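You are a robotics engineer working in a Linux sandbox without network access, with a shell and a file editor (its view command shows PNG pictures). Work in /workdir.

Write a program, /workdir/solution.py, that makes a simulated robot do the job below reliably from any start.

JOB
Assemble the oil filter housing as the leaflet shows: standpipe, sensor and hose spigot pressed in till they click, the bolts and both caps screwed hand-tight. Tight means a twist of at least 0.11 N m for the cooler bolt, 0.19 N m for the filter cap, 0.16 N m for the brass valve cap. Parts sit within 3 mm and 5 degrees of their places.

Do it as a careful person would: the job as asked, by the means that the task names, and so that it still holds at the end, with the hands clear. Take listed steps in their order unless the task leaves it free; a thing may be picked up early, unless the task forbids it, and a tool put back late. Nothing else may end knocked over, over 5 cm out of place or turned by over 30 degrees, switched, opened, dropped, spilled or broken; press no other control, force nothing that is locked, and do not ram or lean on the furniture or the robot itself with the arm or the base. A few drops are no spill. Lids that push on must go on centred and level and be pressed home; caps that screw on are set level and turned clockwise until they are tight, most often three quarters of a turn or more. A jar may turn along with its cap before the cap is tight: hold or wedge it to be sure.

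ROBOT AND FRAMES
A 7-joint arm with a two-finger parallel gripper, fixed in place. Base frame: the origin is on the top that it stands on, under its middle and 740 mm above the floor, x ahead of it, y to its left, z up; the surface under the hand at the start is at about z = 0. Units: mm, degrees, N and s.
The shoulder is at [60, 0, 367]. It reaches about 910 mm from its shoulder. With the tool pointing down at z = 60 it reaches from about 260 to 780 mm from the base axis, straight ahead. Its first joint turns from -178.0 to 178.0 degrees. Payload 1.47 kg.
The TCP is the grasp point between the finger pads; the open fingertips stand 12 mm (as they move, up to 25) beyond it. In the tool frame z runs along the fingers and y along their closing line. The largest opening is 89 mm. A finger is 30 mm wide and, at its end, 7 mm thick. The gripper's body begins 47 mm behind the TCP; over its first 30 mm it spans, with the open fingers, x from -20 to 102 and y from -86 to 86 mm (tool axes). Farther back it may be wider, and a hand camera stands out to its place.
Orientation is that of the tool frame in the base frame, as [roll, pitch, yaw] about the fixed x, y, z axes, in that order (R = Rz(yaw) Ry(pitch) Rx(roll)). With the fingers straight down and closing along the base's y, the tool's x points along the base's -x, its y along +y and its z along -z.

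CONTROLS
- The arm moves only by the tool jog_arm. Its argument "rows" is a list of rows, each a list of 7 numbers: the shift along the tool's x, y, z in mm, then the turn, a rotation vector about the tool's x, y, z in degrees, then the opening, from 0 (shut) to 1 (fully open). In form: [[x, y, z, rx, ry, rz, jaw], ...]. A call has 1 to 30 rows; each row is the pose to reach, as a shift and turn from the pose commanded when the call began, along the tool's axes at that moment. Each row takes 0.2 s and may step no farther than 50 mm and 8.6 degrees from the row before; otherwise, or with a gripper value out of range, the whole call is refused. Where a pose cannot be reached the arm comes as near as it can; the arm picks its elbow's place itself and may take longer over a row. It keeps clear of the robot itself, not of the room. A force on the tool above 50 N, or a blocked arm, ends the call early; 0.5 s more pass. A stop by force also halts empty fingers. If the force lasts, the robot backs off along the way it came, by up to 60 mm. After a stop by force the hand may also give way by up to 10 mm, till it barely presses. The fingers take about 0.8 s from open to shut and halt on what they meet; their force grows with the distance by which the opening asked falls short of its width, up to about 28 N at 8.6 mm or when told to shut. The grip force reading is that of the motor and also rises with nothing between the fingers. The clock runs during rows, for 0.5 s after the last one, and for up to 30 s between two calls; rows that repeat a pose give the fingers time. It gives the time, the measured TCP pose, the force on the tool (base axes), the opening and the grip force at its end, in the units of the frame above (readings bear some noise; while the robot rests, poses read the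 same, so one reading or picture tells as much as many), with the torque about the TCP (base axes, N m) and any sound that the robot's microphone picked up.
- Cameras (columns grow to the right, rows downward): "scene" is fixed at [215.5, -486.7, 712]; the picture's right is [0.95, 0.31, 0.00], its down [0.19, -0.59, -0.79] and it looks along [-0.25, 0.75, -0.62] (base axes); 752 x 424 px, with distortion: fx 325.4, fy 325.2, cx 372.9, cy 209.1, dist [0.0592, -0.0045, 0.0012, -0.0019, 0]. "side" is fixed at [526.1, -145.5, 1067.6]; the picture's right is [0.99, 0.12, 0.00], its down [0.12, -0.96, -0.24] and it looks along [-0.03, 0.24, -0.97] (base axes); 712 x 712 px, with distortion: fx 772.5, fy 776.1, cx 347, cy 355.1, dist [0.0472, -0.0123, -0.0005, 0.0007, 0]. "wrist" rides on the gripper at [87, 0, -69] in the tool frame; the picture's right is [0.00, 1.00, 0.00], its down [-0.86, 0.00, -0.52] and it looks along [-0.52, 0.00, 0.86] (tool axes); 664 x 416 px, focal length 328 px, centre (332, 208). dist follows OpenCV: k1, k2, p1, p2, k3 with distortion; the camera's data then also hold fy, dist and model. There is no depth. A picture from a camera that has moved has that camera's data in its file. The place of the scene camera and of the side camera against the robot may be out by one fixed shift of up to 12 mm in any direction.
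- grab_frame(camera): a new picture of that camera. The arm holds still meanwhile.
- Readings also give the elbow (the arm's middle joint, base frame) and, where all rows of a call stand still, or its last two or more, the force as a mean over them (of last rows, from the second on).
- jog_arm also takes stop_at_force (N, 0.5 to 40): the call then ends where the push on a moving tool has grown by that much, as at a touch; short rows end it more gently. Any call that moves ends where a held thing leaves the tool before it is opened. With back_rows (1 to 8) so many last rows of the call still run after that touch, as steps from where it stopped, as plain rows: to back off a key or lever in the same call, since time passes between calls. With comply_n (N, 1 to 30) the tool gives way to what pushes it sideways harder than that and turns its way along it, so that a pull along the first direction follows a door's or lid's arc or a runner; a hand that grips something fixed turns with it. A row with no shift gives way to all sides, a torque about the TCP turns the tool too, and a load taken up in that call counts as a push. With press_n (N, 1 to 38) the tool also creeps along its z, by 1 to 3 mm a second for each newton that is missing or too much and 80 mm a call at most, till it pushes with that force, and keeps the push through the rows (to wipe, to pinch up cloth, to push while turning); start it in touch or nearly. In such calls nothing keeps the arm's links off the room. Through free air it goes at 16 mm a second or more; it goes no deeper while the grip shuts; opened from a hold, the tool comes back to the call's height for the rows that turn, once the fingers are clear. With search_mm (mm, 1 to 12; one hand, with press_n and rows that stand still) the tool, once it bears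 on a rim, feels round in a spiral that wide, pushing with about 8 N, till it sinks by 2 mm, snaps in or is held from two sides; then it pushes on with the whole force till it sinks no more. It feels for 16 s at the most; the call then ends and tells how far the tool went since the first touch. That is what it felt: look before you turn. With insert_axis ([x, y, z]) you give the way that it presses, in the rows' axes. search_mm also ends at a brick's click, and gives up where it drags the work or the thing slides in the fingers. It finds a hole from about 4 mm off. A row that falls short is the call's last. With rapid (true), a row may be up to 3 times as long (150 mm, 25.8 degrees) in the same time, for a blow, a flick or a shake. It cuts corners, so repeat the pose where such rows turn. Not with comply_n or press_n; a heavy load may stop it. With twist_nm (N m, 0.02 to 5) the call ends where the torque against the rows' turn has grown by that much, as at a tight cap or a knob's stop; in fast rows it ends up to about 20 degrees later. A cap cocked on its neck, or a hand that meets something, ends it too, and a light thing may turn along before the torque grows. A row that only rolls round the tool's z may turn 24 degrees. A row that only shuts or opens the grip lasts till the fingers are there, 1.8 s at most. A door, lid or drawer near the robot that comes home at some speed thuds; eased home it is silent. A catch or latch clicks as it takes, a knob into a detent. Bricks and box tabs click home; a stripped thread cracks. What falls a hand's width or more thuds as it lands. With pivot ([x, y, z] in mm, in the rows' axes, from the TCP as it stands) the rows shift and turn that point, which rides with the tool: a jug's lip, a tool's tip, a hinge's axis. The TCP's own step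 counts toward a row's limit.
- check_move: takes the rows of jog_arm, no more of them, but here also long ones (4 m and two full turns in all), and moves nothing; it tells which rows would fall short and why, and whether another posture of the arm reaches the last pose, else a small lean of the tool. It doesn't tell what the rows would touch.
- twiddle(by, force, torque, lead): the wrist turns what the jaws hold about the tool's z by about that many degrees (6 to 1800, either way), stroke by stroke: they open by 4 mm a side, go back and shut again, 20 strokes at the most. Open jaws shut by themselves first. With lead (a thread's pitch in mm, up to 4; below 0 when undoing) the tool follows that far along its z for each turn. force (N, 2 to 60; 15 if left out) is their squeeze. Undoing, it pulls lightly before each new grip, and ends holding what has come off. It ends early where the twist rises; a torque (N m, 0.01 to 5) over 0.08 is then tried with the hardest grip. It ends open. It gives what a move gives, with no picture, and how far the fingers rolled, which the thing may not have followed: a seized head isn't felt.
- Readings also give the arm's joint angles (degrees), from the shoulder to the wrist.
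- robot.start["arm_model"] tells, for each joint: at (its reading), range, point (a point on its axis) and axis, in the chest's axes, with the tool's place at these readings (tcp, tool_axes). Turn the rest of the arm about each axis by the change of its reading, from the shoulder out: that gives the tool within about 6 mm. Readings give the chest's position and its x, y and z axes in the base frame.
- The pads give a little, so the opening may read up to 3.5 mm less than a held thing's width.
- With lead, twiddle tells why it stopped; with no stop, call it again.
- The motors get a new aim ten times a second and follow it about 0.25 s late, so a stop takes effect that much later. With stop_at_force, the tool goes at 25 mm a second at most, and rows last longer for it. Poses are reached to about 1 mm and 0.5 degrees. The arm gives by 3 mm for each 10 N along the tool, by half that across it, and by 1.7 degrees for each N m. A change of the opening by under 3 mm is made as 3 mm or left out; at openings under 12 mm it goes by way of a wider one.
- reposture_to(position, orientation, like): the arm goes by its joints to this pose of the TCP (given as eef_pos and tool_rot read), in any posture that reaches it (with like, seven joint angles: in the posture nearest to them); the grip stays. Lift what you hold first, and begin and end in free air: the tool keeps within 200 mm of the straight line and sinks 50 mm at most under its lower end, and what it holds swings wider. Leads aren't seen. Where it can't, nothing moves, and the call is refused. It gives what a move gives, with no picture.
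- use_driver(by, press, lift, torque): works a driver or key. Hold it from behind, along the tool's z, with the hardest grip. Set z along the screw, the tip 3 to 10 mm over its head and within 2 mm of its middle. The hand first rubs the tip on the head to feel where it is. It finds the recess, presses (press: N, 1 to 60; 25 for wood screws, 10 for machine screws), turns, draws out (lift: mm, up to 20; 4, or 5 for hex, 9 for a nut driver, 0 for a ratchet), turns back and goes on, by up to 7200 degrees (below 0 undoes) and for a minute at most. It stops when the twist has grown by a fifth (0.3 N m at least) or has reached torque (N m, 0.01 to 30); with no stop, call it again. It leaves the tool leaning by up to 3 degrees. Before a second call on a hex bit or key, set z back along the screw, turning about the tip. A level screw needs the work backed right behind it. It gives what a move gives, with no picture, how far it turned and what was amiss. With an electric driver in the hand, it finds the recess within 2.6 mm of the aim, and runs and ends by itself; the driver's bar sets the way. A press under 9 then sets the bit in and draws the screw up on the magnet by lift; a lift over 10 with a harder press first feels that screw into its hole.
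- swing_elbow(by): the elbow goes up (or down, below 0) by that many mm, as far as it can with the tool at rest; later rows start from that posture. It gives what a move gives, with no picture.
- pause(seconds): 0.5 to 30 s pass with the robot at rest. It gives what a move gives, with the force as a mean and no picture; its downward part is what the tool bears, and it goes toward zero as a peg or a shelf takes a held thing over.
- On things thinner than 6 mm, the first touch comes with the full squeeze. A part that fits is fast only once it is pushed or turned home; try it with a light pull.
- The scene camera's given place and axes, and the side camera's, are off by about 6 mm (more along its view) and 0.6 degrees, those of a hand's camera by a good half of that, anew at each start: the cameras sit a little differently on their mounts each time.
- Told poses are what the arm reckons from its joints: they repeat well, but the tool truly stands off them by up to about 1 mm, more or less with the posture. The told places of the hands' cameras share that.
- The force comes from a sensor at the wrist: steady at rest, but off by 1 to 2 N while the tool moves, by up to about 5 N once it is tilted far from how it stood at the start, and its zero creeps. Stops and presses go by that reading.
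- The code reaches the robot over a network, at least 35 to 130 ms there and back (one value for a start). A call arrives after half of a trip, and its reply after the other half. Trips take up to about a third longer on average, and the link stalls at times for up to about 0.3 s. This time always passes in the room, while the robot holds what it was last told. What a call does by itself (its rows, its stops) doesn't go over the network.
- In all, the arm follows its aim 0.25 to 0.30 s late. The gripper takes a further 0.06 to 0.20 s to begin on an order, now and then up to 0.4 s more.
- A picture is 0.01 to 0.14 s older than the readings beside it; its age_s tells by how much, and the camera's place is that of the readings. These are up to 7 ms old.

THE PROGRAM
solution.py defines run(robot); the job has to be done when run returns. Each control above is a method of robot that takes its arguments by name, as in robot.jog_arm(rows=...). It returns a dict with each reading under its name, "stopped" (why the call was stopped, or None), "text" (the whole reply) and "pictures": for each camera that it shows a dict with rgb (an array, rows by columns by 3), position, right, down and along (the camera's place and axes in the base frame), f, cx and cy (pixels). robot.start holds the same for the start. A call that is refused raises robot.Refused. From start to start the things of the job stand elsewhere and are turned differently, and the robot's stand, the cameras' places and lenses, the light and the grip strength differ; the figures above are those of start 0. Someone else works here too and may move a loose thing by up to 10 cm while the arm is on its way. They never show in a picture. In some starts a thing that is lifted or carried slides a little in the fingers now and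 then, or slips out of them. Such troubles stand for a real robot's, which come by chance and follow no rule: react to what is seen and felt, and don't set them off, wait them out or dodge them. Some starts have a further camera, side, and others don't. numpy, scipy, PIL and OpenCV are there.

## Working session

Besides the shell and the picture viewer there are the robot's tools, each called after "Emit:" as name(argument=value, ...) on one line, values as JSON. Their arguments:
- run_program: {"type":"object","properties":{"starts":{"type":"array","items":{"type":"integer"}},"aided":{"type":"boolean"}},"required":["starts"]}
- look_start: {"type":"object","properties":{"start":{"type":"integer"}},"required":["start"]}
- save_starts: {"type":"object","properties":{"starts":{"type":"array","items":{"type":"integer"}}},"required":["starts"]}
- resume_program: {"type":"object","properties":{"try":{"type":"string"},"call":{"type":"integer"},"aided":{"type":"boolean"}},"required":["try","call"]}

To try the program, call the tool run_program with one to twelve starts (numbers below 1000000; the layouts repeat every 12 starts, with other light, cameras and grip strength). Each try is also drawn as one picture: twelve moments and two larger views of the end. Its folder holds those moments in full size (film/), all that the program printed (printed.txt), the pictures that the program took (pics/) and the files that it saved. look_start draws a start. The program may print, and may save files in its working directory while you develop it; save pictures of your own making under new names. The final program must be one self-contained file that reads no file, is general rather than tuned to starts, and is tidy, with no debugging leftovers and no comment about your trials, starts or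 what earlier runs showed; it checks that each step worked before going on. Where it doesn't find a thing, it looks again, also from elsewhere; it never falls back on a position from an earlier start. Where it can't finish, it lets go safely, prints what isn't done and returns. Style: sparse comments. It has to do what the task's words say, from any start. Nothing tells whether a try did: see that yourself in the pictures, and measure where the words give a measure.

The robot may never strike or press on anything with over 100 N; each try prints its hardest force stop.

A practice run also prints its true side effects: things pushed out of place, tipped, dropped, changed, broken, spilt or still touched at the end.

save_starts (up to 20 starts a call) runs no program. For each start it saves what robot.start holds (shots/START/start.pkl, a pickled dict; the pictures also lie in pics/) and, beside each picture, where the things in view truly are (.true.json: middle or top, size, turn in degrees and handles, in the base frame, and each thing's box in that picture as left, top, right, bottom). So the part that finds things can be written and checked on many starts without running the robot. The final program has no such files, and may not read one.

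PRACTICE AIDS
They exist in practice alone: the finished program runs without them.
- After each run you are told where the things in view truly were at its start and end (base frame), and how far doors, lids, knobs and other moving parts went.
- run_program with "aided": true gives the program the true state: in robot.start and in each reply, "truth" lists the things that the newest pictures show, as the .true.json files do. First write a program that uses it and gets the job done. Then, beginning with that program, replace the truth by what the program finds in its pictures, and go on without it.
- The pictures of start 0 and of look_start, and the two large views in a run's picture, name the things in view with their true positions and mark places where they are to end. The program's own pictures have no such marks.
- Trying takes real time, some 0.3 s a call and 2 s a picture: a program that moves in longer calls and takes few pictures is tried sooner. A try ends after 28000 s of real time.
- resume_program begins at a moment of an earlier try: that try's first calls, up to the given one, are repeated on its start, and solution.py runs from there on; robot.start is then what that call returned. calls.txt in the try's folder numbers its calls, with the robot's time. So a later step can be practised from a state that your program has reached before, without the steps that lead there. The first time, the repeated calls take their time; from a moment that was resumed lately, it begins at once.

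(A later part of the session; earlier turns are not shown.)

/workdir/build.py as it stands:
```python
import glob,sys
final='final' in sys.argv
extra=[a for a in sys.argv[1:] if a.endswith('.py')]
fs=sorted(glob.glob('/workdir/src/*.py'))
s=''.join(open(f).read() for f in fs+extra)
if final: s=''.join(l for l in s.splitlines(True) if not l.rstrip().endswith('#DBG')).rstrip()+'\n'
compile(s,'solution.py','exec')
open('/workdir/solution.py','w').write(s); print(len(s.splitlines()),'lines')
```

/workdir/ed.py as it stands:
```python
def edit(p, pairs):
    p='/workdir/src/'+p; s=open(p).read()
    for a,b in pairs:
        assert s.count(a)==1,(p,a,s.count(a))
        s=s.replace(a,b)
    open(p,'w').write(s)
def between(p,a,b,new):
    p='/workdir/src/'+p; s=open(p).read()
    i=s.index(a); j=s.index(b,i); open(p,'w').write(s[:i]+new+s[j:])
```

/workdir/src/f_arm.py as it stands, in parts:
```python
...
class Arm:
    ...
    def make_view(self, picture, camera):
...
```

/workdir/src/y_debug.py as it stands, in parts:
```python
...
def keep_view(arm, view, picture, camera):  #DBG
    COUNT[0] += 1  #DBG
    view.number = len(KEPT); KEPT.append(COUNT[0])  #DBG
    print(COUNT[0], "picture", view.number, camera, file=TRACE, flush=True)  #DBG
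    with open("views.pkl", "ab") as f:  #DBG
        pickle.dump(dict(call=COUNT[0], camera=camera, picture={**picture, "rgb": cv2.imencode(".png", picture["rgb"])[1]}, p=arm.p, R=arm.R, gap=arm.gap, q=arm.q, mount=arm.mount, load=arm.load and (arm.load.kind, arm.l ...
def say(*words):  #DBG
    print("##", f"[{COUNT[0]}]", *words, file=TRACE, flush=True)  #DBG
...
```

```bash
cd /workdir && cat src/a_base.py src/f_arm.py | grep -v '#DBG' | cut -c1-160
```

```text
"""Assemble the oil filter housing in the leaflet's order.

Units are mm, degrees and N. A pose is a pair (position, rotation matrix) in the base frame.
"""
import copy
import functools
import itertools

import cv2
import numpy as np
from scipy.ndimage import map_coordinates
from scipy.optimize import least_squares
from scipy.spatial.transform import Rotation

EX, EY, UP = np.eye(3)


class Failed(Exception):
    """A step did not work."""


class Dropped(Failed):
    """The held part has left the fingers, somewhere on the way from one point to another."""

    def __init__(self, kind, start, end):
        super().__init__(f"the {kind} slipped out of the fingers")
        self.where, self.spread = (start + end) / 2, norm(end - start) / 2


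# ---------------------------------------------------------------- geometry

def norm(v):
    return np.linalg.norm(v, axis=-1)


def unit(v):
    v = np.asarray(v, float)
    return v / np.maximum(norm(v), 1e-9)[..., None]


def turn(vector):
    return Rotation.from_rotvec(np.asarray(vector, float), degrees=True).as_matrix()


def turn_of(R):
    return Rotation.from_matrix(R).as_rotvec(degrees=True)


def heading(yaw, rise=0.0):
    yaw, rise = np.radians(yaw), np.radians(rise)
    return np.array([np.cos(yaw) * np.cos(rise), np.sin(yaw) * np.cos(rise), np.sin(rise)])


def yaw_of(v):
    return float(np.degrees(np.arctan2(v[1], v[0])))


def angle(a, b):
    return float(np.degrees(np.arccos(np.clip(unit(a) @ unit(b), -1, 1))))


def frame(z, x=None):
    """The rotation with this z axis whose x axis lies nearest to x."""
    z = unit(z)
    x = np.asarray((EX if abs(z[0]) < 0.8 else EY) if x is None else x, float)
    x = unit(x - z * (x @ z))
    return np.column_stack([x, np.cross(z, x), z])


def swing(a, b):
    """The least rotation that takes direction a to b."""
    axis = np.cross(a, b)
    return turn((unit(axis) if norm(axis) > 1e-8 else frame(a)[:, 0]) * angle(a, b))


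def ring(count):
    t = np.linspace(0, 2 * np.pi, count, endpoint=False)
    return np.column_stack([np.cos(t), np.sin(t), 0 * t])


class Place:
    """An upright frame on the bench."""

    def __init__(self, origin, yaw):
        self.origin = np.array([origin[0], origin[1], origin[2] if len(origin) > 2 else 0.0], float)
        self.yaw = float(yaw)
        self.R = turn(UP * yaw)

    def at(self, points):
        return np.asarray(points, float) @ self.R.T + self.origin

    def local(self, points):
        return (np.asarray(points, float) - self.origin) @ self.R


# ---------------------------------------------------------------- pictures

# Weights of the logarithms of red, green and blue.
MIXES = {
    "light": (1 / 3, 1 / 3, 1 / 3), "dark": (-1 / 3, -1 / 3, -1 / 3), "orange": (1, -1, 0), "green": (-0.5, 1, -0.5),
    "blue": (-1, 0, 1), "grey": (-1, 0, 1), "yellow": (0.5, 0.5, -1), "purple": (0.5, -1, 0.5),
}


class View:
    """A picture and its camera. mount is the camera's error on its bracket: shift and turn."""

    def __init__(self, picture, mount=None):
        self.rgb = np.ascontiguousarray(picture["rgb"])
        self.told = np.array(picture["position"], float)
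        axes = np.array([picture["right"], picture["down"], picture["along"]], float).T
        self.told_axes = Rotation.from_matrix(axes).as_matrix()
        self.focal = np.array([picture["f"], picture.get("fy", picture["f"])], float)
        self.centre = np.array([picture["cx"], picture["cy"]], float)
        self.dist = picture.get("dist")
        self.size = np.array(self.rgb.shape[1::-1])
        self.free = np.ones(self.rgb.shape[:2], np.uint8)
        self.remount(np.zeros(6) if mount is None else mount)

    def remount(self, mount):
        self.eye = self.told + self.told_axes @ mount[:3]
        self.axes = self.told_axes @ turn(mount[3:])

    def project(self, points):
        c = (np.asarray(points, float) - self.eye) @ self.axes
        xy = c[..., :2] / np.maximum(c[..., 2:], 1.0)
        if self.dist is not None:
            k1, k2, p1, p2 = self.dist[:4]
            xy = np.clip(xy, -2.2, 2.2)
            x, y = xy[..., 0], xy[..., 1]
            r2 = x * x + y * y
            k = 1 + k1 * r2 + k2 * r2 * r2
            xy = np.stack([x * k + 2 * p1 * x * y + p2 * (r2 + 2 * x * x),
                           y * k + 2 * p2 * x * y + p1 * (r2 + 2 * y * y)], -1)
        return xy * self.focal + self.centre

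    def shows(self, pixels, border=4):
        inside = ((pixels >= border) & (pixels < self.size - border - 1)).all(-1)
        u, v = np.moveaxis(np.clip(pixels, 0, self.size - 1).round().astype(int), -1, 0)
        return inside & (self.free[v, u] > 0)

    @functools.lru_cache(maxsize=6)
    def channels(self):
        return cv2.split(np.log(blur(self.rgb.astype(np.float32), 0.6) + 12))

    def map(self, name):
        """A one-channel version of the picture in which a certain look is high."""
        return sum(np.float32(w) * c for w, c in zip(MIXES[name], self.channels()))

    def flatten(self, image, grid):
        """Resample an image at a grid of points in the room; also tell which of them it shows."""
        pixels = self.project(grid).astype(np.float32)
        out = cv2.remap(image, pixels[..., 0], pixels[..., 1], cv2.INTER_LINEAR, borderMode=cv2.BORDER_REPLICATE)
        return out, self.shows(pixels)


def level_grid(low, high, step, z):
    x, y = np.meshgrid(np.arange(low[0], high[0], step), np.arange(low[1], high[1], step))
    return np.stack([x, y, np.full_like(x, z, dtype=float)], -1).astype(float)


def blur(image, sigma):
    return cv2.GaussianBlur(image, (0, 0), sigma)


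# ---------------------------------------------------------------- driving the arm

class Arm:
    """The robot, with its last readings and the pose it was last told."""

    def __init__(self, robot, world):
        self.robot, self.world = robot, world
        self.rng = np.random.default_rng(1)
        self.mount = np.zeros(6)
        self.load = None
        self.clicked = False
        self.read(robot.start)
        self.aim = (self.p, self.R)
        self.opening = self.gap

    def read(self, reply):
        self.p = np.array(reply["eef_pos"], float)
        self.R = Rotation.from_euler("xyz", reply["tool_rot"], degrees=True).as_matrix()
        self.q = np.array(reply["joint angles"], float)
        self.gap = float(reply["finger_gap"])
        self.force = np.array(reply["contact_force"], float)
        return reply

    def call(self, name, **arguments):
        before = self.p
        try:
            reply = self.read(getattr(self.robot, name)(**arguments))
        except self.robot.Refused as refusal:
            raise Failed(f"{name} was refused: {refusal}")
        self.clicked |= any("heard" in line and "snap" in line for line in reply["text"].splitlines())
        if self.load is not None and ("left the tool" in (reply["stopped"] or "") or self.gap < self.opening + 0.4):
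            self.aim = (self.p, self.R)
            raise Dropped(self.load.kind, before, self.p)
        return reply

    def jog(self, poses, **options):
        """Run one row for each pose. Returns why the arm stopped early, or None."""
        p0, R0 = self.aim
        jaw = float(np.clip(self.opening / OPEN, 0, 1))
        rows = [[*map(float, R0.T @ (p - p0)), *map(float, turn_of(R0.T @ R)), jaw] for p, R in poses]
        stopped = self.call("jog_arm", rows=rows, **options)["stopped"]
        lost = stopped or "press_n" in options or norm(self.p - poses[-1][0]) > 14 + norm(self.force)
        self.aim = (self.p, self.R) if lost else poses[-1]
        return stopped

    def slide(self, p, R=None, step=25.0, rest=0, **options):
        """Move the tool along a straight line."""
        p0, R0 = self.aim
        spin = np.zeros(3) if R is None else turn_of(R @ R0.T)
        count = int(np.clip(np.ceil(max(norm(p - p0) / step, norm(spin) / 6)), 1, 30 - rest))
        poses = [(p0 + (p - p0) * s, turn(spin * s) @ R0) for s in np.arange(1, count + 1) / count]
        return self.jog(poses + poses[-1:] * rest, **options)

    def lower(self, p, step, force=5.0):
        """Move along a line until something is touched. Tells whether it was."""
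        while norm(p - self.aim[0]) > step * 28:
            if self.slide(self.aim[0] + unit(p - self.aim[0]) * step * 25, step=step, stop_at_force=force):
                return True
        return bool(self.slide(p, step=step, rest=1, stop_at_force=force))

    def relax(self):
        """Stop pushing: aim at where the tool is."""
        if norm(self.p - self.aim[0]) > 1.5:
            self.slide(self.p, step=5, rest=1)

    def back_out(self, move):
        """Leave the way that a move came in."""
        start = move.points[-1]
        offset = (self.aim[0] - start) * (1, 1, 0) if norm((self.aim[0] - start)[:2]) < 8 else 0
        for point, step in zip(move.points[-2::-1], (6, 15, 25)):
            if point[2] > self.aim[0][2] + 1:
                self.slide(point + offset, step=step)

    def set_gap(self, gap):
        self.opening = float(np.clip(gap, 0, OPEN))
        self.jog([self.aim] * 3)

    def hand(self):
        return hand_balls(self.gap, self.load)

    def hop(self, q):
        p, R = (a[0] for a in tool_pose(q))
        orientation = Rotation.from_matrix(R @ turn((0.003, 0.004, 0))).as_euler("xyz", degrees=True)
        reply = self.call("reposture_to", position=p.tolist(), orientation=orientation.tolist(), like=q.tolist())
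        stopped = reply["stopped"]
        self.aim = (self.p, self.R) if stopped else (p, R)
        if stopped:
            raise Failed(f"the arm was stopped on its way: {stopped}")

    def go(self, goal):
        """Go to a posture by short joint moves round whatever is known to be in the way."""
        for attempt, margin in enumerate((16.0, 24.0, 10.0, 12.0)):
            path = Router(self.world.solids(), self.hand(), self.rng, margin).route(self.q, goal)
            if path is None:
                continue
            try:
                for q in self.stages(path, 1.0 if attempt == 0 else 0.5):
                    self.hop(q)
                    if apart(self.q, q) > 45:
                        break
                else:
                    return
            except Failed as trouble:
                if isinstance(trouble, Dropped) or "refused" not in str(trouble):
                    raise
        raise Failed("there is no free way for the arm")

    @staticmethod
    def stages(path, scale):
        """Cut a path into hops so short that the arm goes them as planned."""
        for a, b in zip(path, path[1:]):
            for count in range(1, 20):
                q = a + np.linspace(0, 1, 2 * count + 1)[:, None] * (b - a)
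                p = tool_pose(q)[0]
                bow = norm(p[1::2] - (p[:-1:2] + p[2::2]) / 2).max()
                if np.abs((b - a) * (1, 1, 1, 1, 0.8, 1, 0.5)).max() / count < 50 * scale and bow < 35 * scale:
                    break
            yield from q[2::2]

    def view(self, camera="wrist"):
        reply = self.robot.grab_frame(camera=camera)
        view = self.make_view(reply["pictures"][camera], camera)
        return view

    def make_view(self, picture, camera):
        if camera != "wrist":
            return View(picture)
        view = View(picture, self.mount)
        R = view.told_axes @ CAMERA_AXES.T
        for x, y, z, r in finger_balls(self.gap):
            centre = view.told + R @ ((x, y, z) - CAMERA_AT)
            depth = (centre - view.eye) @ view.axes[:, 2]
            if depth > 25:
                size = (r + 2.2) * view.focal[0] / depth * norm(centre - view.eye) / depth
                cv2.circle(view.free, tuple(int(c) for c in view.project(centre).round()), int(size), 0, -1)
        return view

    def look(self, target, distance, slants=(0, 15, 30), prefer=lambda axes: 0, avoid=(), upper=25.0):
        """Take a picture of a point from about that distance, as nearly from the first slant as may be.

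        prefer rates the camera's axes; avoid holds views whose line of sight is not to be repeated;
        the line of sight has to be free from upper mm off the point on.
        """
        solids = self.world.solids()
        poses, costs = [], []
        for slant, scale in itertools.product(slants, (1.0, 1.25, 1.6)):
            for bearing in range(0, 360, 30) if slant else (0,):
                sight = -heading(bearing, 90 - slant)
                eye = target - sight * distance * scale
                if hidden(target[None], eye, solids + [COLUMN], upper)[0]:
                    continue
                again = sum(3 * max(0.0, 1 - angle(sight, target - v.eye) / 30) for v in avoid)
                for roll in range(0, 360, 30):
                    axes = frame(sight, heading(roll)) @ turn(-EX * 6)
                    R = axes @ CAMERA_AXES.T
                    poses.append((eye - R @ CAMERA_AT, R))
                    costs.append(abs(slant - slants[0]) / 14 + (scale - 1) * 4 + again + prefer(axes))
        if not poses:
            raise Failed("there is no line of sight")
        p, R = (np.array(a) for a in zip(*poses))
        q, cost = postures(p, R, 8.0)
        cost = cost + travel(self.q, q) / 90
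        pick = cost.argmin(1)
        q, cost = q[np.arange(len(p)), pick], cost.min(1) + costs
        order = np.argsort(cost)[:np.isfinite(cost).sum()]
        tries = 0
        for i in range(0, len(order), 30):
            some = order[i:i + 30]
            for j in some[arm_clearance(q[some], solids + [BLANKET], self.hand()) > 12]:
                try:
                    self.go(q[j])
                    return self.view()
                except Failed:
                    tries += 1
                    if tries > 3:
                        raise
        raise Failed("there is no place to look from")
```

```bash
cd /workdir && grep -n '#DBG' src/a_base.py src/b_world.py src/c_motion.py src/d_vision.py src/f_arm.py src/h_plan.py | cut -c1-170; cat src/y_debug.py | cut -c1-200
```

```text
src/d_vision.py:245:        say("calibration", x[:10], len(marks), round(np.std(misses(x)), 2), round(np.std(x[10:]), 2))  #DBG
src/d_vision.py:298:    print("leaflet score", round(best[0], 2))  #DBG
src/f_arm.py:19:        self.reply = reply  #DBG
src/f_arm.py:32:            say("REFUSED", name, "from", self.q, "to", np.array(arguments.get("like", 0)), "p", self.p, np.array(arguments.get("position", 0)), self.load 
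src/f_arm.py:34:        trace(self, name, arguments)  #DBG
src/f_arm.py:109:                print("  route:", trouble)  #DBG
src/f_arm.py:129:        keep_view(self, view, reply["pictures"][camera], camera)  #DBG
import pickle, time  #DBG
np.set_printoptions(precision=2, suppress=True, linewidth=170)  #DBG
KEPT = []; T0 = time.time()  #DBG
TRACE = open("trace.txt", "w")  #DBG
COUNT = [0]  #DBG
def trace(arm, name, arguments):  #DBG
    r = arm.reply; COUNT[0] += 1  #DBG
    a = {k: v for k, v in arguments.items() if k not in ("rows", "position", "orientation", "like")}  #DBG
    extra = [l for l in r["text"].split("\n") if not l.startswith(("t:", "eef_pos", "tool_rot", "contact_force", "moment", "finger_", "joint", "elbow", "chest", "stop", "truth"))]  #DBG
    dev = f"dev {np.abs(arm.q - arguments['like']).max():.0f}" if "like" in arguments else (np.array(arguments["rows"][-1]), len(arguments["rows"])) if "rows" in arguments else ""  #DBG
    if "like" in arguments and np.abs(arm.q - arguments["like"]).max() > 9: print("   DEVIATED", COUNT[0], "from", getattr(arm, "last_q", None), "like", np.array(arguments["like"]), "got", arm.q, file
    arm.last_q = arm.q  #DBG
    with open("state.pkl", "ab") as f: pickle.dump(dict(call=COUNT[0], mount=arm.mount, opening=arm.opening, load=arm.load and (arm.load.kind, arm.load.pos, arm.load.R), places=[w and (w.origin, w.yaw
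    print(COUNT[0], r["t"], f"w{time.time() - T0:.0f}", name[:7], dev, a, "p", arm.p, "F", arm.force, "M", r["moment"], "gap", arm.gap, r["finger_force"], (r["stopped"] or "")[:110], " | ".join(extra)
def keep_view(arm, view, picture, camera):  #DBG
    COUNT[0] += 1  #DBG
    view.number = len(KEPT); KEPT.append(COUNT[0])  #DBG
    print(COUNT[0], "picture", view.number, camera, file=TRACE, flush=True)  #DBG
    with open("views.pkl", "ab") as f:  #DBG
        pickle.dump(dict(call=COUNT[0], camera=camera, picture={**picture, "rgb": cv2.imencode(".png", picture["rgb"])[1]}, p=arm.p, R=arm.R, gap=arm.gap, q=arm.q, mount=arm.mount, load=arm.load and (
def say(*words):  #DBG
    print("##", f"[{COUNT[0]}]", *words, file=TRACE, flush=True)  #DBG
def restore(job, run, call):  #DBG
    import glob  #DBG
    folder = glob.glob(f"/workdir/runs/{run}*")[0]; d = None  #DBG
    for name in ("views.pkl", "state.pkl"):  #DBG
        try:  #DBG
            with open(f"{folder}/{name}", "rb") as f:  #DBG
                while True:  #DBG
                    e = pickle.load(f)  #DBG
                    if e["call"] <= call + 1 and (d is None or e["call"] >= d["call"]): d = e  #DBG
        except (EOFError, FileNotFoundError): pass  #DBG
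    w, arm = job.world, job.arm; COUNT[0] = call  #DBG
    w.housing, w.rack, w.leaflet = [p and Place(*p) for p in d["places"]]; arm.mount = d["mount"]  #DBG
    for k, p, R, fitted in d["parts"]: w.parts.append(Part(k, p, R)); w.parts[-1].fitted = fitted  #DBG
    arm.load = d["load"] and Part(*d["load"]); arm.opening = d.get("opening", arm.gap)  #DBG
NAMES={'cooler bolt':'bolt','white standpipe':'standpipe','oil pressure sensor':'sensor','filter cap':'filter cap','oil filter':'filter','new oil cooler':'cooler','large orange seal':'orange seal','sm
def off_truth(arm, part):  #DBG
    T = [t for t in arm.reply.get("truth") or [] if NAMES.get(t["name"]) == part.kind]  #DBG
    if not T: return ""  #DBG
    t = min(T, key=lambda t: norm(part.middle - t["centre"]))  #DBG
    return f"<truth {(t['centre'] - part.middle).round(1).tolist()} tilt {t.get('tilt')}>"  #DBG
def resume(job):  #DBG
    import os  #DBG
    if os.path.exists("/workdir/resume.txt") and job.arm.reply["t"] > 5:  #DBG
        run, call = open("/workdir/resume.txt").read().split(); restore(job, run, int(call)); job.scout.take_stock = job.scout.find_station = lambda *a: None  #DBG
```

```bash
cd /workdir && cat src/h_plan.py | grep -v '#DBG'
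```

```text
# ---------------------------------------------------------------- choosing grips

# The stretch of each part's axis that may be gripped, and its width there.
GRIPPED = {
    "orange seal": (0, 14, 21), "green seal": (0, 14, 17), "cooler": (14, 47, 57), "bolt": (20, 30, 14),
    "sensor": (24, 42, 17.6), "spigot": (17, 48, 18), "standpipe": (15, 75, 20.2), "piston": (0, 20, 14),
    "spring": (0, 19, 13), "brass cap": (14, 42, 26), "filter": (0, 72, 47), "filter cap": (15, 63, 58.5),
}
PAD = (15.5, 40.0)

# Angles between the fingers and a part's axis.
LEANS_LYING = (48, 55, 62, 69, 76, 83, 90, 94, 98)
LEANS_UPRIGHT = (0, 12, -12, 24, -24, 35, -35, 45, -45, 58)


class Grip:
    """A way to hold a part: its pose in the tool's frame, and how wide the fingers stand."""

    def __init__(self, held, width, cost=0.0):
        self.held, self.width, self.cost = held, width, cost

    def tool_poses(self, part, spins):
        R = part.R @ about(UP, np.asarray(spins, float)) @ self.held.R.T
        return part.pos - R @ self.held.pos, R

    def widened(self, by):
        return min(OPEN, self.width + by)

    def reach_down(self):
        """The lowest height along the part's axis to which the fingertips reach."""
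        corners = np.array([(x, 0, tip_of(self.width)) for x in (-PAD[0], PAD[0])])
        return float(((corners - self.held.pos) @ self.held.axis).min())


def grips(part, floor, lowest, leans, lengthwise=False, most=7):
    """Grips across a part's axis whose fingertips stay above the floor and above that height on the part."""
    low, high, width = GRIPPED[part.kind]
    width = 2 * COOLER_BLOCK[0] if lengthwise else width
    tip, out = tip_of(width), []
    heights = np.linspace(low, high, int(high - low) + 1)
    step = 0.5 if part.kind == "bolt" else 1.5 if high - low < 35 else 3
    profile = PROFILES.get(part.kind, [])
    wider = [(s, b) for (s0, r0), (s1, r1) in zip(profile, profile[1:]) if min(r0, r1) > width / 2 + 1
             for s in np.linspace(s0, s1, 4)
             for b in np.linspace(-1, 1, 9) * np.sqrt(min(r0, r1) ** 2 - width ** 2 / 4)]
    wider = np.array(wider or [(1e3, 0)])
    for lean in leans:
        R = turn(EY * (180 - lean))
        along, across = R[[0, 2], 2], R[[0, 2], 0]
        s, b = (a.ravel() for a in np.meshgrid(np.arange(low - 14, high + 16, step),
                                               np.arange(-30, 30.1, 1 if width < 30 else 3)))
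        foot = (0, tip) - s[:, None] * along - b[:, None] * across

        def inside(points, margin):
            x, z = np.moveaxis(foot[:, None] + points[:, :1] * along + points[:, 1:] * across, -1, 0)
            return (np.abs(x) < PAD[0] + margin) & (z < tip + margin) & (z > tip - PAD[1] - margin)

        touch = inside(np.column_stack([heights, 0 * heights]), -1.5)
        length = touch.sum(1)
        centre = touch @ heights / np.maximum(length, 1)
        edge = np.array([PAD[0], -PAD[0]])
        corner_s, corner_b = s[:, None] + edge * along[0], b[:, None] + edge * across[0]
        side = np.sign(across[1] + 1e-9) * np.sqrt(max(0.0, 1 - part.axis[2] ** 2))
        over = (part.pos[2] + corner_s * part.axis[2] - corner_b * side).min(1) - floor
        x, z = (foot + centre[:, None] * along).T
        cost = (2.5 * np.maximum(0, 1 - length / min(18, high - low))
                + 4 * np.maximum(0, 1 - (tip - z) / min(12, width / 2))
                + np.abs(x) / 40 + np.abs(centre - part.length / 2) / 60 + np.maximum(0, 2.2 - over) * 0.4
                + np.maximum(0, lowest[1] - corner_s.min(1)) * 0.12)
        good = (length >= 7) & (over > 1.0) & (corner_s.min(1) > lowest[0]) & ~inside(wider, 1.3).any(1)
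        taken = []
        for i in np.flatnonzero(good)[np.argsort(cost[good])]:
            if all(norm(foot[i] - foot[j]) > max(3.5, (high - low) / 7) for j in taken):
                held = Part(part.kind, (foot[i, 0], 0, foot[i, 1]), R @ turn(UP * 90 * lengthwise))
                if min((s.distance(BODY_BALLS[:, :3]) - BODY_BALLS[:, 3]).min() for s in held.solids()) > 3:
                    out.append(Grip(held, width, cost[i] + lengthwise))
                taken.append(i)
                if len(taken) == most:
                    break
    return out


def pinches(part, rng, count, daring):
    """Random tool poses at which the pads close on a round part's sides or ends: p, R, width and cost."""
    profile = np.array(PROFILES[part.kind])
    heights = np.arange(0.5, part.length, 1.0)
    radii = np.interp(heights, *profile.T)
    ends = (rng.random(count) < 0.3) & part.lying & (part.length < OPEN - 4)
    skew, tilt, roll, x, y = rng.uniform(-1, 1, (5, count)) * np.array([(22, 48, 28, 16, 5)]).T * daring
    if part.lying:
        yaw = yaw_of(part.axis) + 90 * ends + 180 * rng.integers(2, size=count)
    else:
        yaw = rng.uniform(0, 360, count)
    R = about(UP, yaw + skew) @ turn(EY * 180) @ about(EY, tilt) @ about(EX, roll)
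    station = np.where(ends, part.length / 2, rng.uniform(0, part.length, count))
    depth = 2 + rng.random(count) ** 2 * part.radius
    origin = part.pos + part.axis * station[:, None] - (R @ np.column_stack([x, y, -depth])[..., None])[..., 0]
    line = (part.pos + part.axis * heights[:, None] - origin[:, None]) @ R
    outside = np.hypot(np.maximum(np.abs(line[..., 0]) - PAD[0], 0), np.maximum(line[..., 2], 0))
    covered = (np.abs(line[..., 0]) < PAD[0] - 1) & (line[..., 2] < -1.9)
    radius = (radii * covered).max(1)
    touch = covered & (radii > radius[:, None] - 1.3)
    bulge = np.sqrt(np.maximum(0, radii ** 2 - np.maximum(outside - 1, 0) ** 2)) * (outside < 12)
    sides = touch.any(1) & (bulge.max(1) < radius + 1.3)
    good = np.where(ends, covered[:, 0] & covered[:, -1], sides)
    width = np.where(ends, np.ceil(part.length + part.radius * np.abs(np.radians(skew)) + 0.5), 2 * np.round(radius))
    reach = np.where(ends, 0, np.abs(touch @ heights / np.maximum(touch.sum(1), 1) - part.length / 2))
    cost = (np.abs(tilt) / 50 + np.abs(roll) / 15 + np.abs(skew) / 10 + np.abs(y) / 6 + 5 / depth + reach / 30
            + np.where(ends, 0.6 + (x / 12) ** 2, 3 / np.maximum(touch.sum(1), 2)))
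    good &= width < OPEN - 2
    tips = np.array([tip_of(w) for w in width[good]])
    return origin[good] - R[good, :, 2] * tips[:, None], R[good], width[good], cost[good]


def pose_costs(p, R, solids):
    """What it costs the arm to reach each pose; infinite where it cannot."""
    out = np.full(len(p), np.inf)
    for i in range(0, len(p), 200):
        q, cost = postures(p[i:i + 200], R[i:i + 200], 12.0)
        rows, best = np.arange(len(q))[:, None], np.argsort(cost, 1)[:, :10:2]
        q, cost = q[rows, best], cost[rows, best]
        some = np.isfinite(cost)
        if some.any():
            room = arm_clearance(q[some], solids)
            cost[some] += np.where(room > 3, (30 - room) / 15, np.inf)
        out[i:i + 200] = cost.min(1)
    return out


def cheapest(cost, count):
    """The indices of the lowest finite costs."""
    return np.argsort(cost)[:min(count, np.isfinite(cost).sum())]


def tightness(room, least):
    return np.where(room > least, 1.5 / (np.maximum(room, least) + 0.3), np.inf)


def opening_costs(p, R, width, solids, own=()):
    """How tight it is for the open hand at each pose, and the opening to come in with."""
    cost, openings = np.full(len(p), np.inf), np.zeros(len(p))
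    for extra, penalty in ((16, 0.0), (8, 0.8)) + ((24, 0.2), (5, 1.5)) * bool(own):
        opening = min(OPEN, width + extra)
        tried = tightness(hand_clearance(p, R, hand_balls(opening), solids), 0.7) + penalty
        if own:
            balls = finger_balls(opening)
            points = balls[:, :3] @ np.swapaxes(R, 1, 2) + p[:, None]
            tried += tightness(np.min([s.distance(points) - balls[:, 3] for s in own], (0, 2)), 0.8)
        openings, cost = np.where(tried < cost, opening, openings), np.minimum(tried, cost)
    return cost, openings


class Move:
    """A straight way in: the tool's orientation, its points from high to deep, and the posture at the first."""

    def __init__(self, grip, R, points, q, opening=None, cost=0.0):
        self.grip, self.R, self.points, self.q, self.opening, self.cost = grip, R, points, q, opening, cost


def cost_of(move):
    return np.inf if move is None else move.cost


class Planner:
    """Chooses grips and ways for the hand."""

    def __init__(self, arm, world):
        self.arm, self.world = arm, world

    def supposing(self, gone, added=()):
        return Planner(self.arm, self.world.changed(gone, added))

    def way_in(self, p, R, gap, held, solids, rise=0.0, straight=8.0):
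        """Points from over the clutter down to a pose, and the posture to begin in, or None.

        The last stretch is straight down. The way is free both with the held part and with that part left at its end.
        """
        hand, empty = hand_balls(gap, held), hand_balls(gap)
        lowest = p[2] + (hand[:, :3] @ R[2] - hand[:, 3]).min()
        height = max(HEADROOM + 8 - lowest, rise + 12, 45)
        inward = unit((SHOULDER - p) * (1, 1, 0))
        ways = [UP, unit(UP - R[:, 2]), UP + inward * 0.5, UP - inward * 0.5, unit(UP * 0.4 - R[:, 2]), UP - inward]
        left = [] if held is None else held.moved(p + R @ held.pos, R @ held.R).solids()
        for way in ways:
            turning = p + UP * straight
            points = np.array([turning + way * (height - straight) / max(way[2], 0.55), turning, p])
            points = np.vstack([points[0], (points[0] + turning) / 2, points[1:]])
            dense = np.vstack([np.linspace(a, b, 8) for a, b in zip(points, points[1:])])
            room = hand_clearance(dense, R[None], empty, solids + left)
            laden = hand_clearance(dense[:16 if rise else None], R[None], hand, solids)
            if room.min() < min(room[-1] - 0.3, 2.5) or laden.min() < min(laden[-1] - 0.3, 2.0) or laden[0] < 5:
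                continue
            found = line_posture(points, R, solids, self.arm.q)
            if found is not None:
                return points, found[0][0]
        return None

    def depth(self, grip, seat):
        """How far short of its seat a part has to be let go for the fingers to stay above the rim."""
        return max(0.0, seat.rim + 1.2 - seat.part.pos[2] - grip.reach_down())

    def placings(self, grip, seat, solids, spins):
        p, R = grip.tool_poses(seat.part, spins)
        p = p + UP * self.depth(grip, seat)
        room = np.minimum(*(hand_clearance(p, R, hand_balls(gap), solids) for gap in (grip.width, grip.widened(8))))
        return p, R, tightness(room, 0.6)

    def place(self, grip, seat, without=()):
        """The way to bring a part held in that grip to its seat, or None."""
        solids = self.world.solids(without)
        p, R, cost = self.placings(grip, seat, solids, np.arange(0, 360, 7.5 if seat.round else 180))
        some = np.isfinite(cost)
        cost[some] += pose_costs(p[some], R[some], solids)
        for i in cheapest(cost, 10):
            rise = max(0.0, seat.mouth - seat.part.pos[2] - self.depth(grip, seat))
            lowest = (p[i] + R[i] @ grip.held.pos)[2]
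            way = self.way_in(p[i], R[i], grip.widened(8), grip.held, solids, max(rise, HEADROOM - lowest), rise + 8)
            if way is not None:
                return Move(grip, R[i], *way)
        return None

    def access(self, kind, seat):
        """What it costs to bring a part that lies in the open to a seat; infinite if that cannot be done."""
        part = resting(kind, np.zeros(3), 0, frame(heading(0, LYING[kind]), UP), 0)
        free, solids = seat.rim + 1.2 - seat.part.pos[2], self.world.solids()
        best = np.inf
        for grip in grips(part, 0, (free - seat.least, free), (76, 83, 90), most=2):
            p, R, cost = self.placings(grip, seat, solids, np.arange(0, 360, 15))
            some = np.isfinite(cost)
            if some.any():
                best = min(best, grip.cost + (cost[some] + pose_costs(p[some], R[some], solids)).min())
        return best

    def overhead(self, part, tips, gap, turning=False):
        """The way straight down over a part to that height of the fingertips, and how far the hand can roll there."""
        p = np.array([*part.pos[:2], tips + tip_of(gap)])
        solids = self.world.solids([other for other in self.world.parts if norm((other.pos - part.pos)[:2]) < 4])
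        R = about(-UP, np.arange(0, 360, 10.0)) @ turn(EY * 180)
        room = hand_clearance(p, R, hand_balls(gap), solids)
        points = p + np.outer([max(60, part.pos[2] + part.length + 35 - tips), 30, 10, 0], UP)
        options = []
        for i in np.flatnonzero(room > 0.3):
            ahead = np.roll(room, -i) > 0.3
            arc = 360 if ahead.all() else min(90, 10 * (ahead.argmin() - 1))
            if turning and arc < 30:
                continue
            found = line_posture(points, R[i], solids, self.arm.q, lambda q: turning * ((q[:, 6] + 20) / 60) ** 2)
            if found is not None:
                cost = found[1] + 3 / room[i] + turning * 300 / max(arc, 1)
                options.append((Move(None, R[i], points, found[0][0], gap, cost), arc))
        if not options:
            raise Failed(f"the hand cannot get over the {part.kind}")
        return min(options, key=lambda o: o[0].cost)

    def pick(self, part, seat, plumb=False):
        """The way to take a part so that it can then be brought to its seat, or None."""
        solids, lying = self.world.solids([part]), part.lying
        if lying:
            part.R = frame(part.axis, UP)
        floor = self.world.floor(part.pos + part.axis * np.mean(GRIPPED[part.kind][:2]))
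        free = seat.rim + 1.2 - seat.part.pos[2]
        leans = LEANS_LYING if lying else (0,) if plumb else LEANS_UPRIGHT
        around = np.arange(0, 360, 15 if seat.round else 180)
        spins = (0, 12, -12, 180, 192, 168) if lying else around
        choice = grips(part, floor, (free - seat.least, free), leans)
        if not seat.round:
            choice += grips(part, floor, (free - seat.least, free), leans, True)
        options, arm_costs = [], {}

        def arm_cost(key, p, R, cost):
            known = arm_costs.setdefault(key, np.full(len(p), np.nan))
            some = np.isfinite(cost) & np.isnan(known)
            known[some] = pose_costs(p[some], R[some], solids)
            return np.where(np.isfinite(cost), cost + known, np.inf)

        for grip in choice:
            lean = round(np.degrees(np.arctan2(grip.held.axis[0], -grip.held.axis[2])))
            key = (lean, grip.width) if seat.round else grip
            p, R = grip.tool_poses(part, spins)
            cost, openings = opening_costs(p, R, grip.width, solids)
            cost = arm_cost(("pick", key), p, R, cost + np.abs(R[:, 2, 1]) * 4)
            if np.isfinite(cost).any():
                there = arm_cost(("place", key), *self.placings(grip, seat, solids, around))
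                cost += there.min() + grip.cost + (0 if lying else abs(lean) / 30)
                options += [(cost[i], grip, p[i], R[i], openings[i]) for i in cheapest(cost, 3)]
        placeable = {}
        for cost, grip, p, R, opening in sorted(options, key=lambda o: o[0])[:40 if seat.round else 150]:
            way = self.way_in(p, R, opening, grip.held, solids) if placeable.get(grip, True) else None
            if way is not None and grip not in placeable:
                placeable[grip] = self.place(grip, seat, [part])
            if way is not None and placeable[grip]:
                return Move(grip, R, *way, opening, cost)
        return None

    def snatch(self, part):
        """The way to take a round part merely to move it, or None."""
        solids, options = self.world.solids([part]), []
        near = [s for s in solids if s.distance(part.middle) < 240]
        for batch in range(14):
            p, R, width, cost = pinches(part, self.arm.rng, 1500, min(1.0, 0.35 + 0.2 * batch))
            for size in np.unique(width):
                i = np.flatnonzero(width == size)
                i = i[hand_clearance(p[i], R[i], finger_balls(min(OPEN, size + 5)), near, 2.0) > 0.7]
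                i = i[np.argsort(cost[i])[:150]]
                if len(i):
                    tight, openings = opening_costs(p[i], R[i], size, near, part.solids())
                    total = cost[i] + tight
                    free = np.isfinite(total)
                    total[free] += pose_costs(p[i][free], R[i][free], solids)
                    options += [(c, size, p[j], R[j], o) for c, j, o in zip(total, i, openings) if np.isfinite(c)]
            if len(options) > 25 and min(o[0] for o in options) < 2.5 + batch / 2:
                break
        for cost, width, p, R, opening in sorted(options, key=lambda o: o[0])[:60]:
            grip = Grip(Part(part.kind, R.T @ (part.pos - p), R.T @ part.R), width)
            way = self.way_in(p, R, opening, grip.held, solids)
            if way is not None:
                return Move(grip, R, *way, opening, cost)
        return None

    def hindrance(self, part, seat):
        """What it costs to get a part to its seat, by way of a free spot if it lies."""
        if part.lying:
            return max(self.access(part.kind, seat), cost_of(self.snatch(part)))
        return cost_of(self.pick(part, seat))

    def blockers(self, part, seat):
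        """The loose parts that keep the hand from a part or from its seat."""
        def gap(other):
            return min(2 * norm(other.middle - part.middle), norm(other.middle - seat.part.pos) if barred else np.inf)

        barred = not part.lying or self.access(part.kind, seat) > 10
        near = [p for p in self.world.parts
                if not (p.fitted or p is part or p.kind in (*RACK_SEATS, "cooler")) and gap(p) < 330]
        if not near or self.hindrance(part, seat) < 10 or self.supposing(near).hindrance(part, seat) > 8:
            return []
        for other in sorted(near, key=gap, reverse=True):
            rest = [p for p in near if p is not other]
            if self.supposing(rest).hindrance(part, seat) < 8:
                near = rest
        return near

    def free_spots(self, part, count=4):
        """Clear places on the bench within easy reach, best first."""
        world = self.world
        spots = world.housing.at(level_grid((-330, -235), (401, 150), 24, 12).reshape(-1, 3))
        room = np.min([s.distance(spots) for s in world.solids([part])], 0) - part.length / 2
        cost = (((norm((spots - SHOULDER)[:, :2]) - 430) / 170) ** 2 + 70 / np.maximum(room, 1)
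                + norm(spots - world.housing.origin) / 500)
        taken = []
        for i in np.argsort(cost)[:(room > 35).sum()]:
            if room[i] > 35 and all(norm(spots[i] - t) > 90 for t in taken):
                taken.append(spots[i])
        return [spot * (1, 1, 0) for spot in taken[:count]]

    def lay_down(self, part, move, seats, spots=()):
        """The way to put a part down where it can be taken well for one of the seats, or None."""
        solids, best = self.world.solids([part]), (np.inf, None)
        balls = part.balls()
        sink = ((balls[:, :3] @ part.R[2]) - balls[:, 3]).min() + part.pos[2]
        for spot in spots or self.free_spots(part):
            for yaw in range(0, 360, 40):
                T = turn(UP * yaw)
                laid = part.moved(spot + T @ (part.pos - part.middle * (1, 1, 0)) - UP * sink, T @ part.R)
                R = T @ move.R
                p = laid.pos - R @ move.grip.held.pos + UP
                hand = hand_balls(move.grip.widened(16))
                p[2] += max(0.0, 1.2 - (p[2] + (hand[:, :3] @ R[2] - hand[:, 3]).min()))
                way = self.way_in(p, R, move.grip.widened(16), move.grip.held, solids)
                if way is None:
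                    continue
                laid = settled(laid)
                cost = min([cost_of(self.supposing([part], [laid]).pick(laid, seat)) for seat in seats] + [99.0])
                if cost < best[0]:
                    best = (cost, Move(move.grip, R, *way, None, cost))
            if best[0] < 7:
                break
        return best[1]

    def drag(self, part):
        """The way to press the shut fingertips on a part, and the shift that draws it into the open; or None."""
        solids, rng = self.world.solids([part]), self.arm.rng
        near = [s for s in solids if s.distance(part.middle) < 320]
        low, high, width = GRIPPED[part.kind]
        if part.lying:
            top = part.pos + part.axis * (low + high) / 2 + UP * width / 2
        else:
            top = part.middle + UP * part.length / 2
        tilt = rng.uniform(-45, 45, 1200) * (np.arange(1200) % 2)
        R = about(UP, rng.uniform(0, 360, 1200)) @ turn(EY * 180) @ about(EY, tilt)
        x = np.where(tilt == 0, rng.uniform(-11, 11, 1200), -14.5 * np.sign(R[:, 2, 0]))
        p = top - (R @ np.column_stack([x, rng.uniform(-3, 3, 1200), 0 * x + tip_of(0)])[..., None])[..., 0]
        hand = hand_balls(0.0)
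        cost = tightness(hand_clearance(p, R, hand, near), 0.7) + np.abs(tilt) / 30 + np.abs(x) / 25
        some = np.flatnonzero(np.isfinite(cost))
        cost[some] += pose_costs(p[some], R[some], solids)
        some = cheapest(cost, 60)
        for shift in self.drags(part, near)[:8]:
            for i in some:
                line = np.linspace(p[i], p[i] + shift, 9)
                if (hand_clearance(line, R[i][None], hand, near).min() > 0.7
                        and np.isfinite(pose_costs(line[-1:], R[i][None], solids)[0])):
                    way = self.way_in(p[i], R[i], 0.0, None, solids)
                    if way is not None:
                        return Move(None, R[i], *way, 0.0, cost[i]), shift
        return None

    def drags(self, part, solids):
        """Level shifts along which a part can slide, best first."""
        balls, options = part.balls(), []
        centres = balls[:, :3] @ part.R.T + part.pos + UP * 2
        walls = [s for s in solids if s.centre[2] + s.reach[2] > centres[:, 2].min()]
        here = clearance(centres, balls[:, 3], solids).min()

        def plight(shift):
            room = min([(s.distance(centres + shift) - balls[:, 3]).min() for s in walls] + [30])
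            return 25 / (max(room, -2) + 5) + max(0.0, norm((part.middle + shift - SHOULDER)[:2]) - 690) / 35

        for yaw, length in itertools.product(range(0, 360, 15), (30, 50, 75)):
            shift = heading(yaw_of(part.axis) + yaw) * length
            path = centres + np.linspace(0, 1, 12)[1:, None, None] * shift
            gain = plight(shift * 0) - plight(shift)
            if clearance(path, balls[:, 3], solids).min() > min(here, 0) - 1:
                rolling = part.lying * abs(np.sin(np.radians(yaw)))
                cost = 2 * rolling + length / 100 + 3 * (gain < 0.3) - gain
                options.append((cost + self.arm.rng.random() / 2, shift))
        return [shift for _, shift in sorted(options, key=lambda o: o[0])]
```

```bash
cd /workdir && export OMP_NUM_THREADS=1 && sed -n 124,132p src/f_arm.py && python3 - <<'E'
from ed import *
edit('f_arm.py',[('''        view = self.make_view(reply["pictures"][camera], camera)
        keep_view(self, view, reply["pictures"][camera], camera)  #DBG
        return view
''','''        return keep_view(self, self.make_view(reply["pictures"][camera], camera), reply["pictures"][camera], camera)  #DBG
        return self.make_view(reply["pictures"][camera], camera)
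''')])
edit('y_debug.py',[("def say(*words):  #DBG","    return view  #DBG\ndef say(*words):  #DBG")])
E
python3 build.py && python3 build.py final && sed -n '/def view(self/,/def make_view/p' solution.py && grep -c DBG solution.py; md5sum solution.py; cp solution.py final_v1.py.txt; python3 -c "
import solution; print('ok')"; df -h /workdir | tail -1; du -sh runs
```

```text
            yield from q[2::2]

    def view(self, camera="wrist"):
        reply = self.robot.grab_frame(camera=camera)
        view = self.make_view(reply["pictures"][camera], camera)
        keep_view(self, view, reply["pictures"][camera], camera)  #DBG
        return view

    def make_view(self, picture, camera):
2936 lines
2847 lines
    def view(self, camera="wrist"):
        reply = self.robot.grab_frame(camera=camera)
        return self.make_view(reply["pictures"][camera], camera)

    def make_view(self, picture, camera):
0
482985dff54c481e33a283515f2a6ca1  solution.py
ok
/dev/vda        252G   15G   67G  18% /
13G	runs
```

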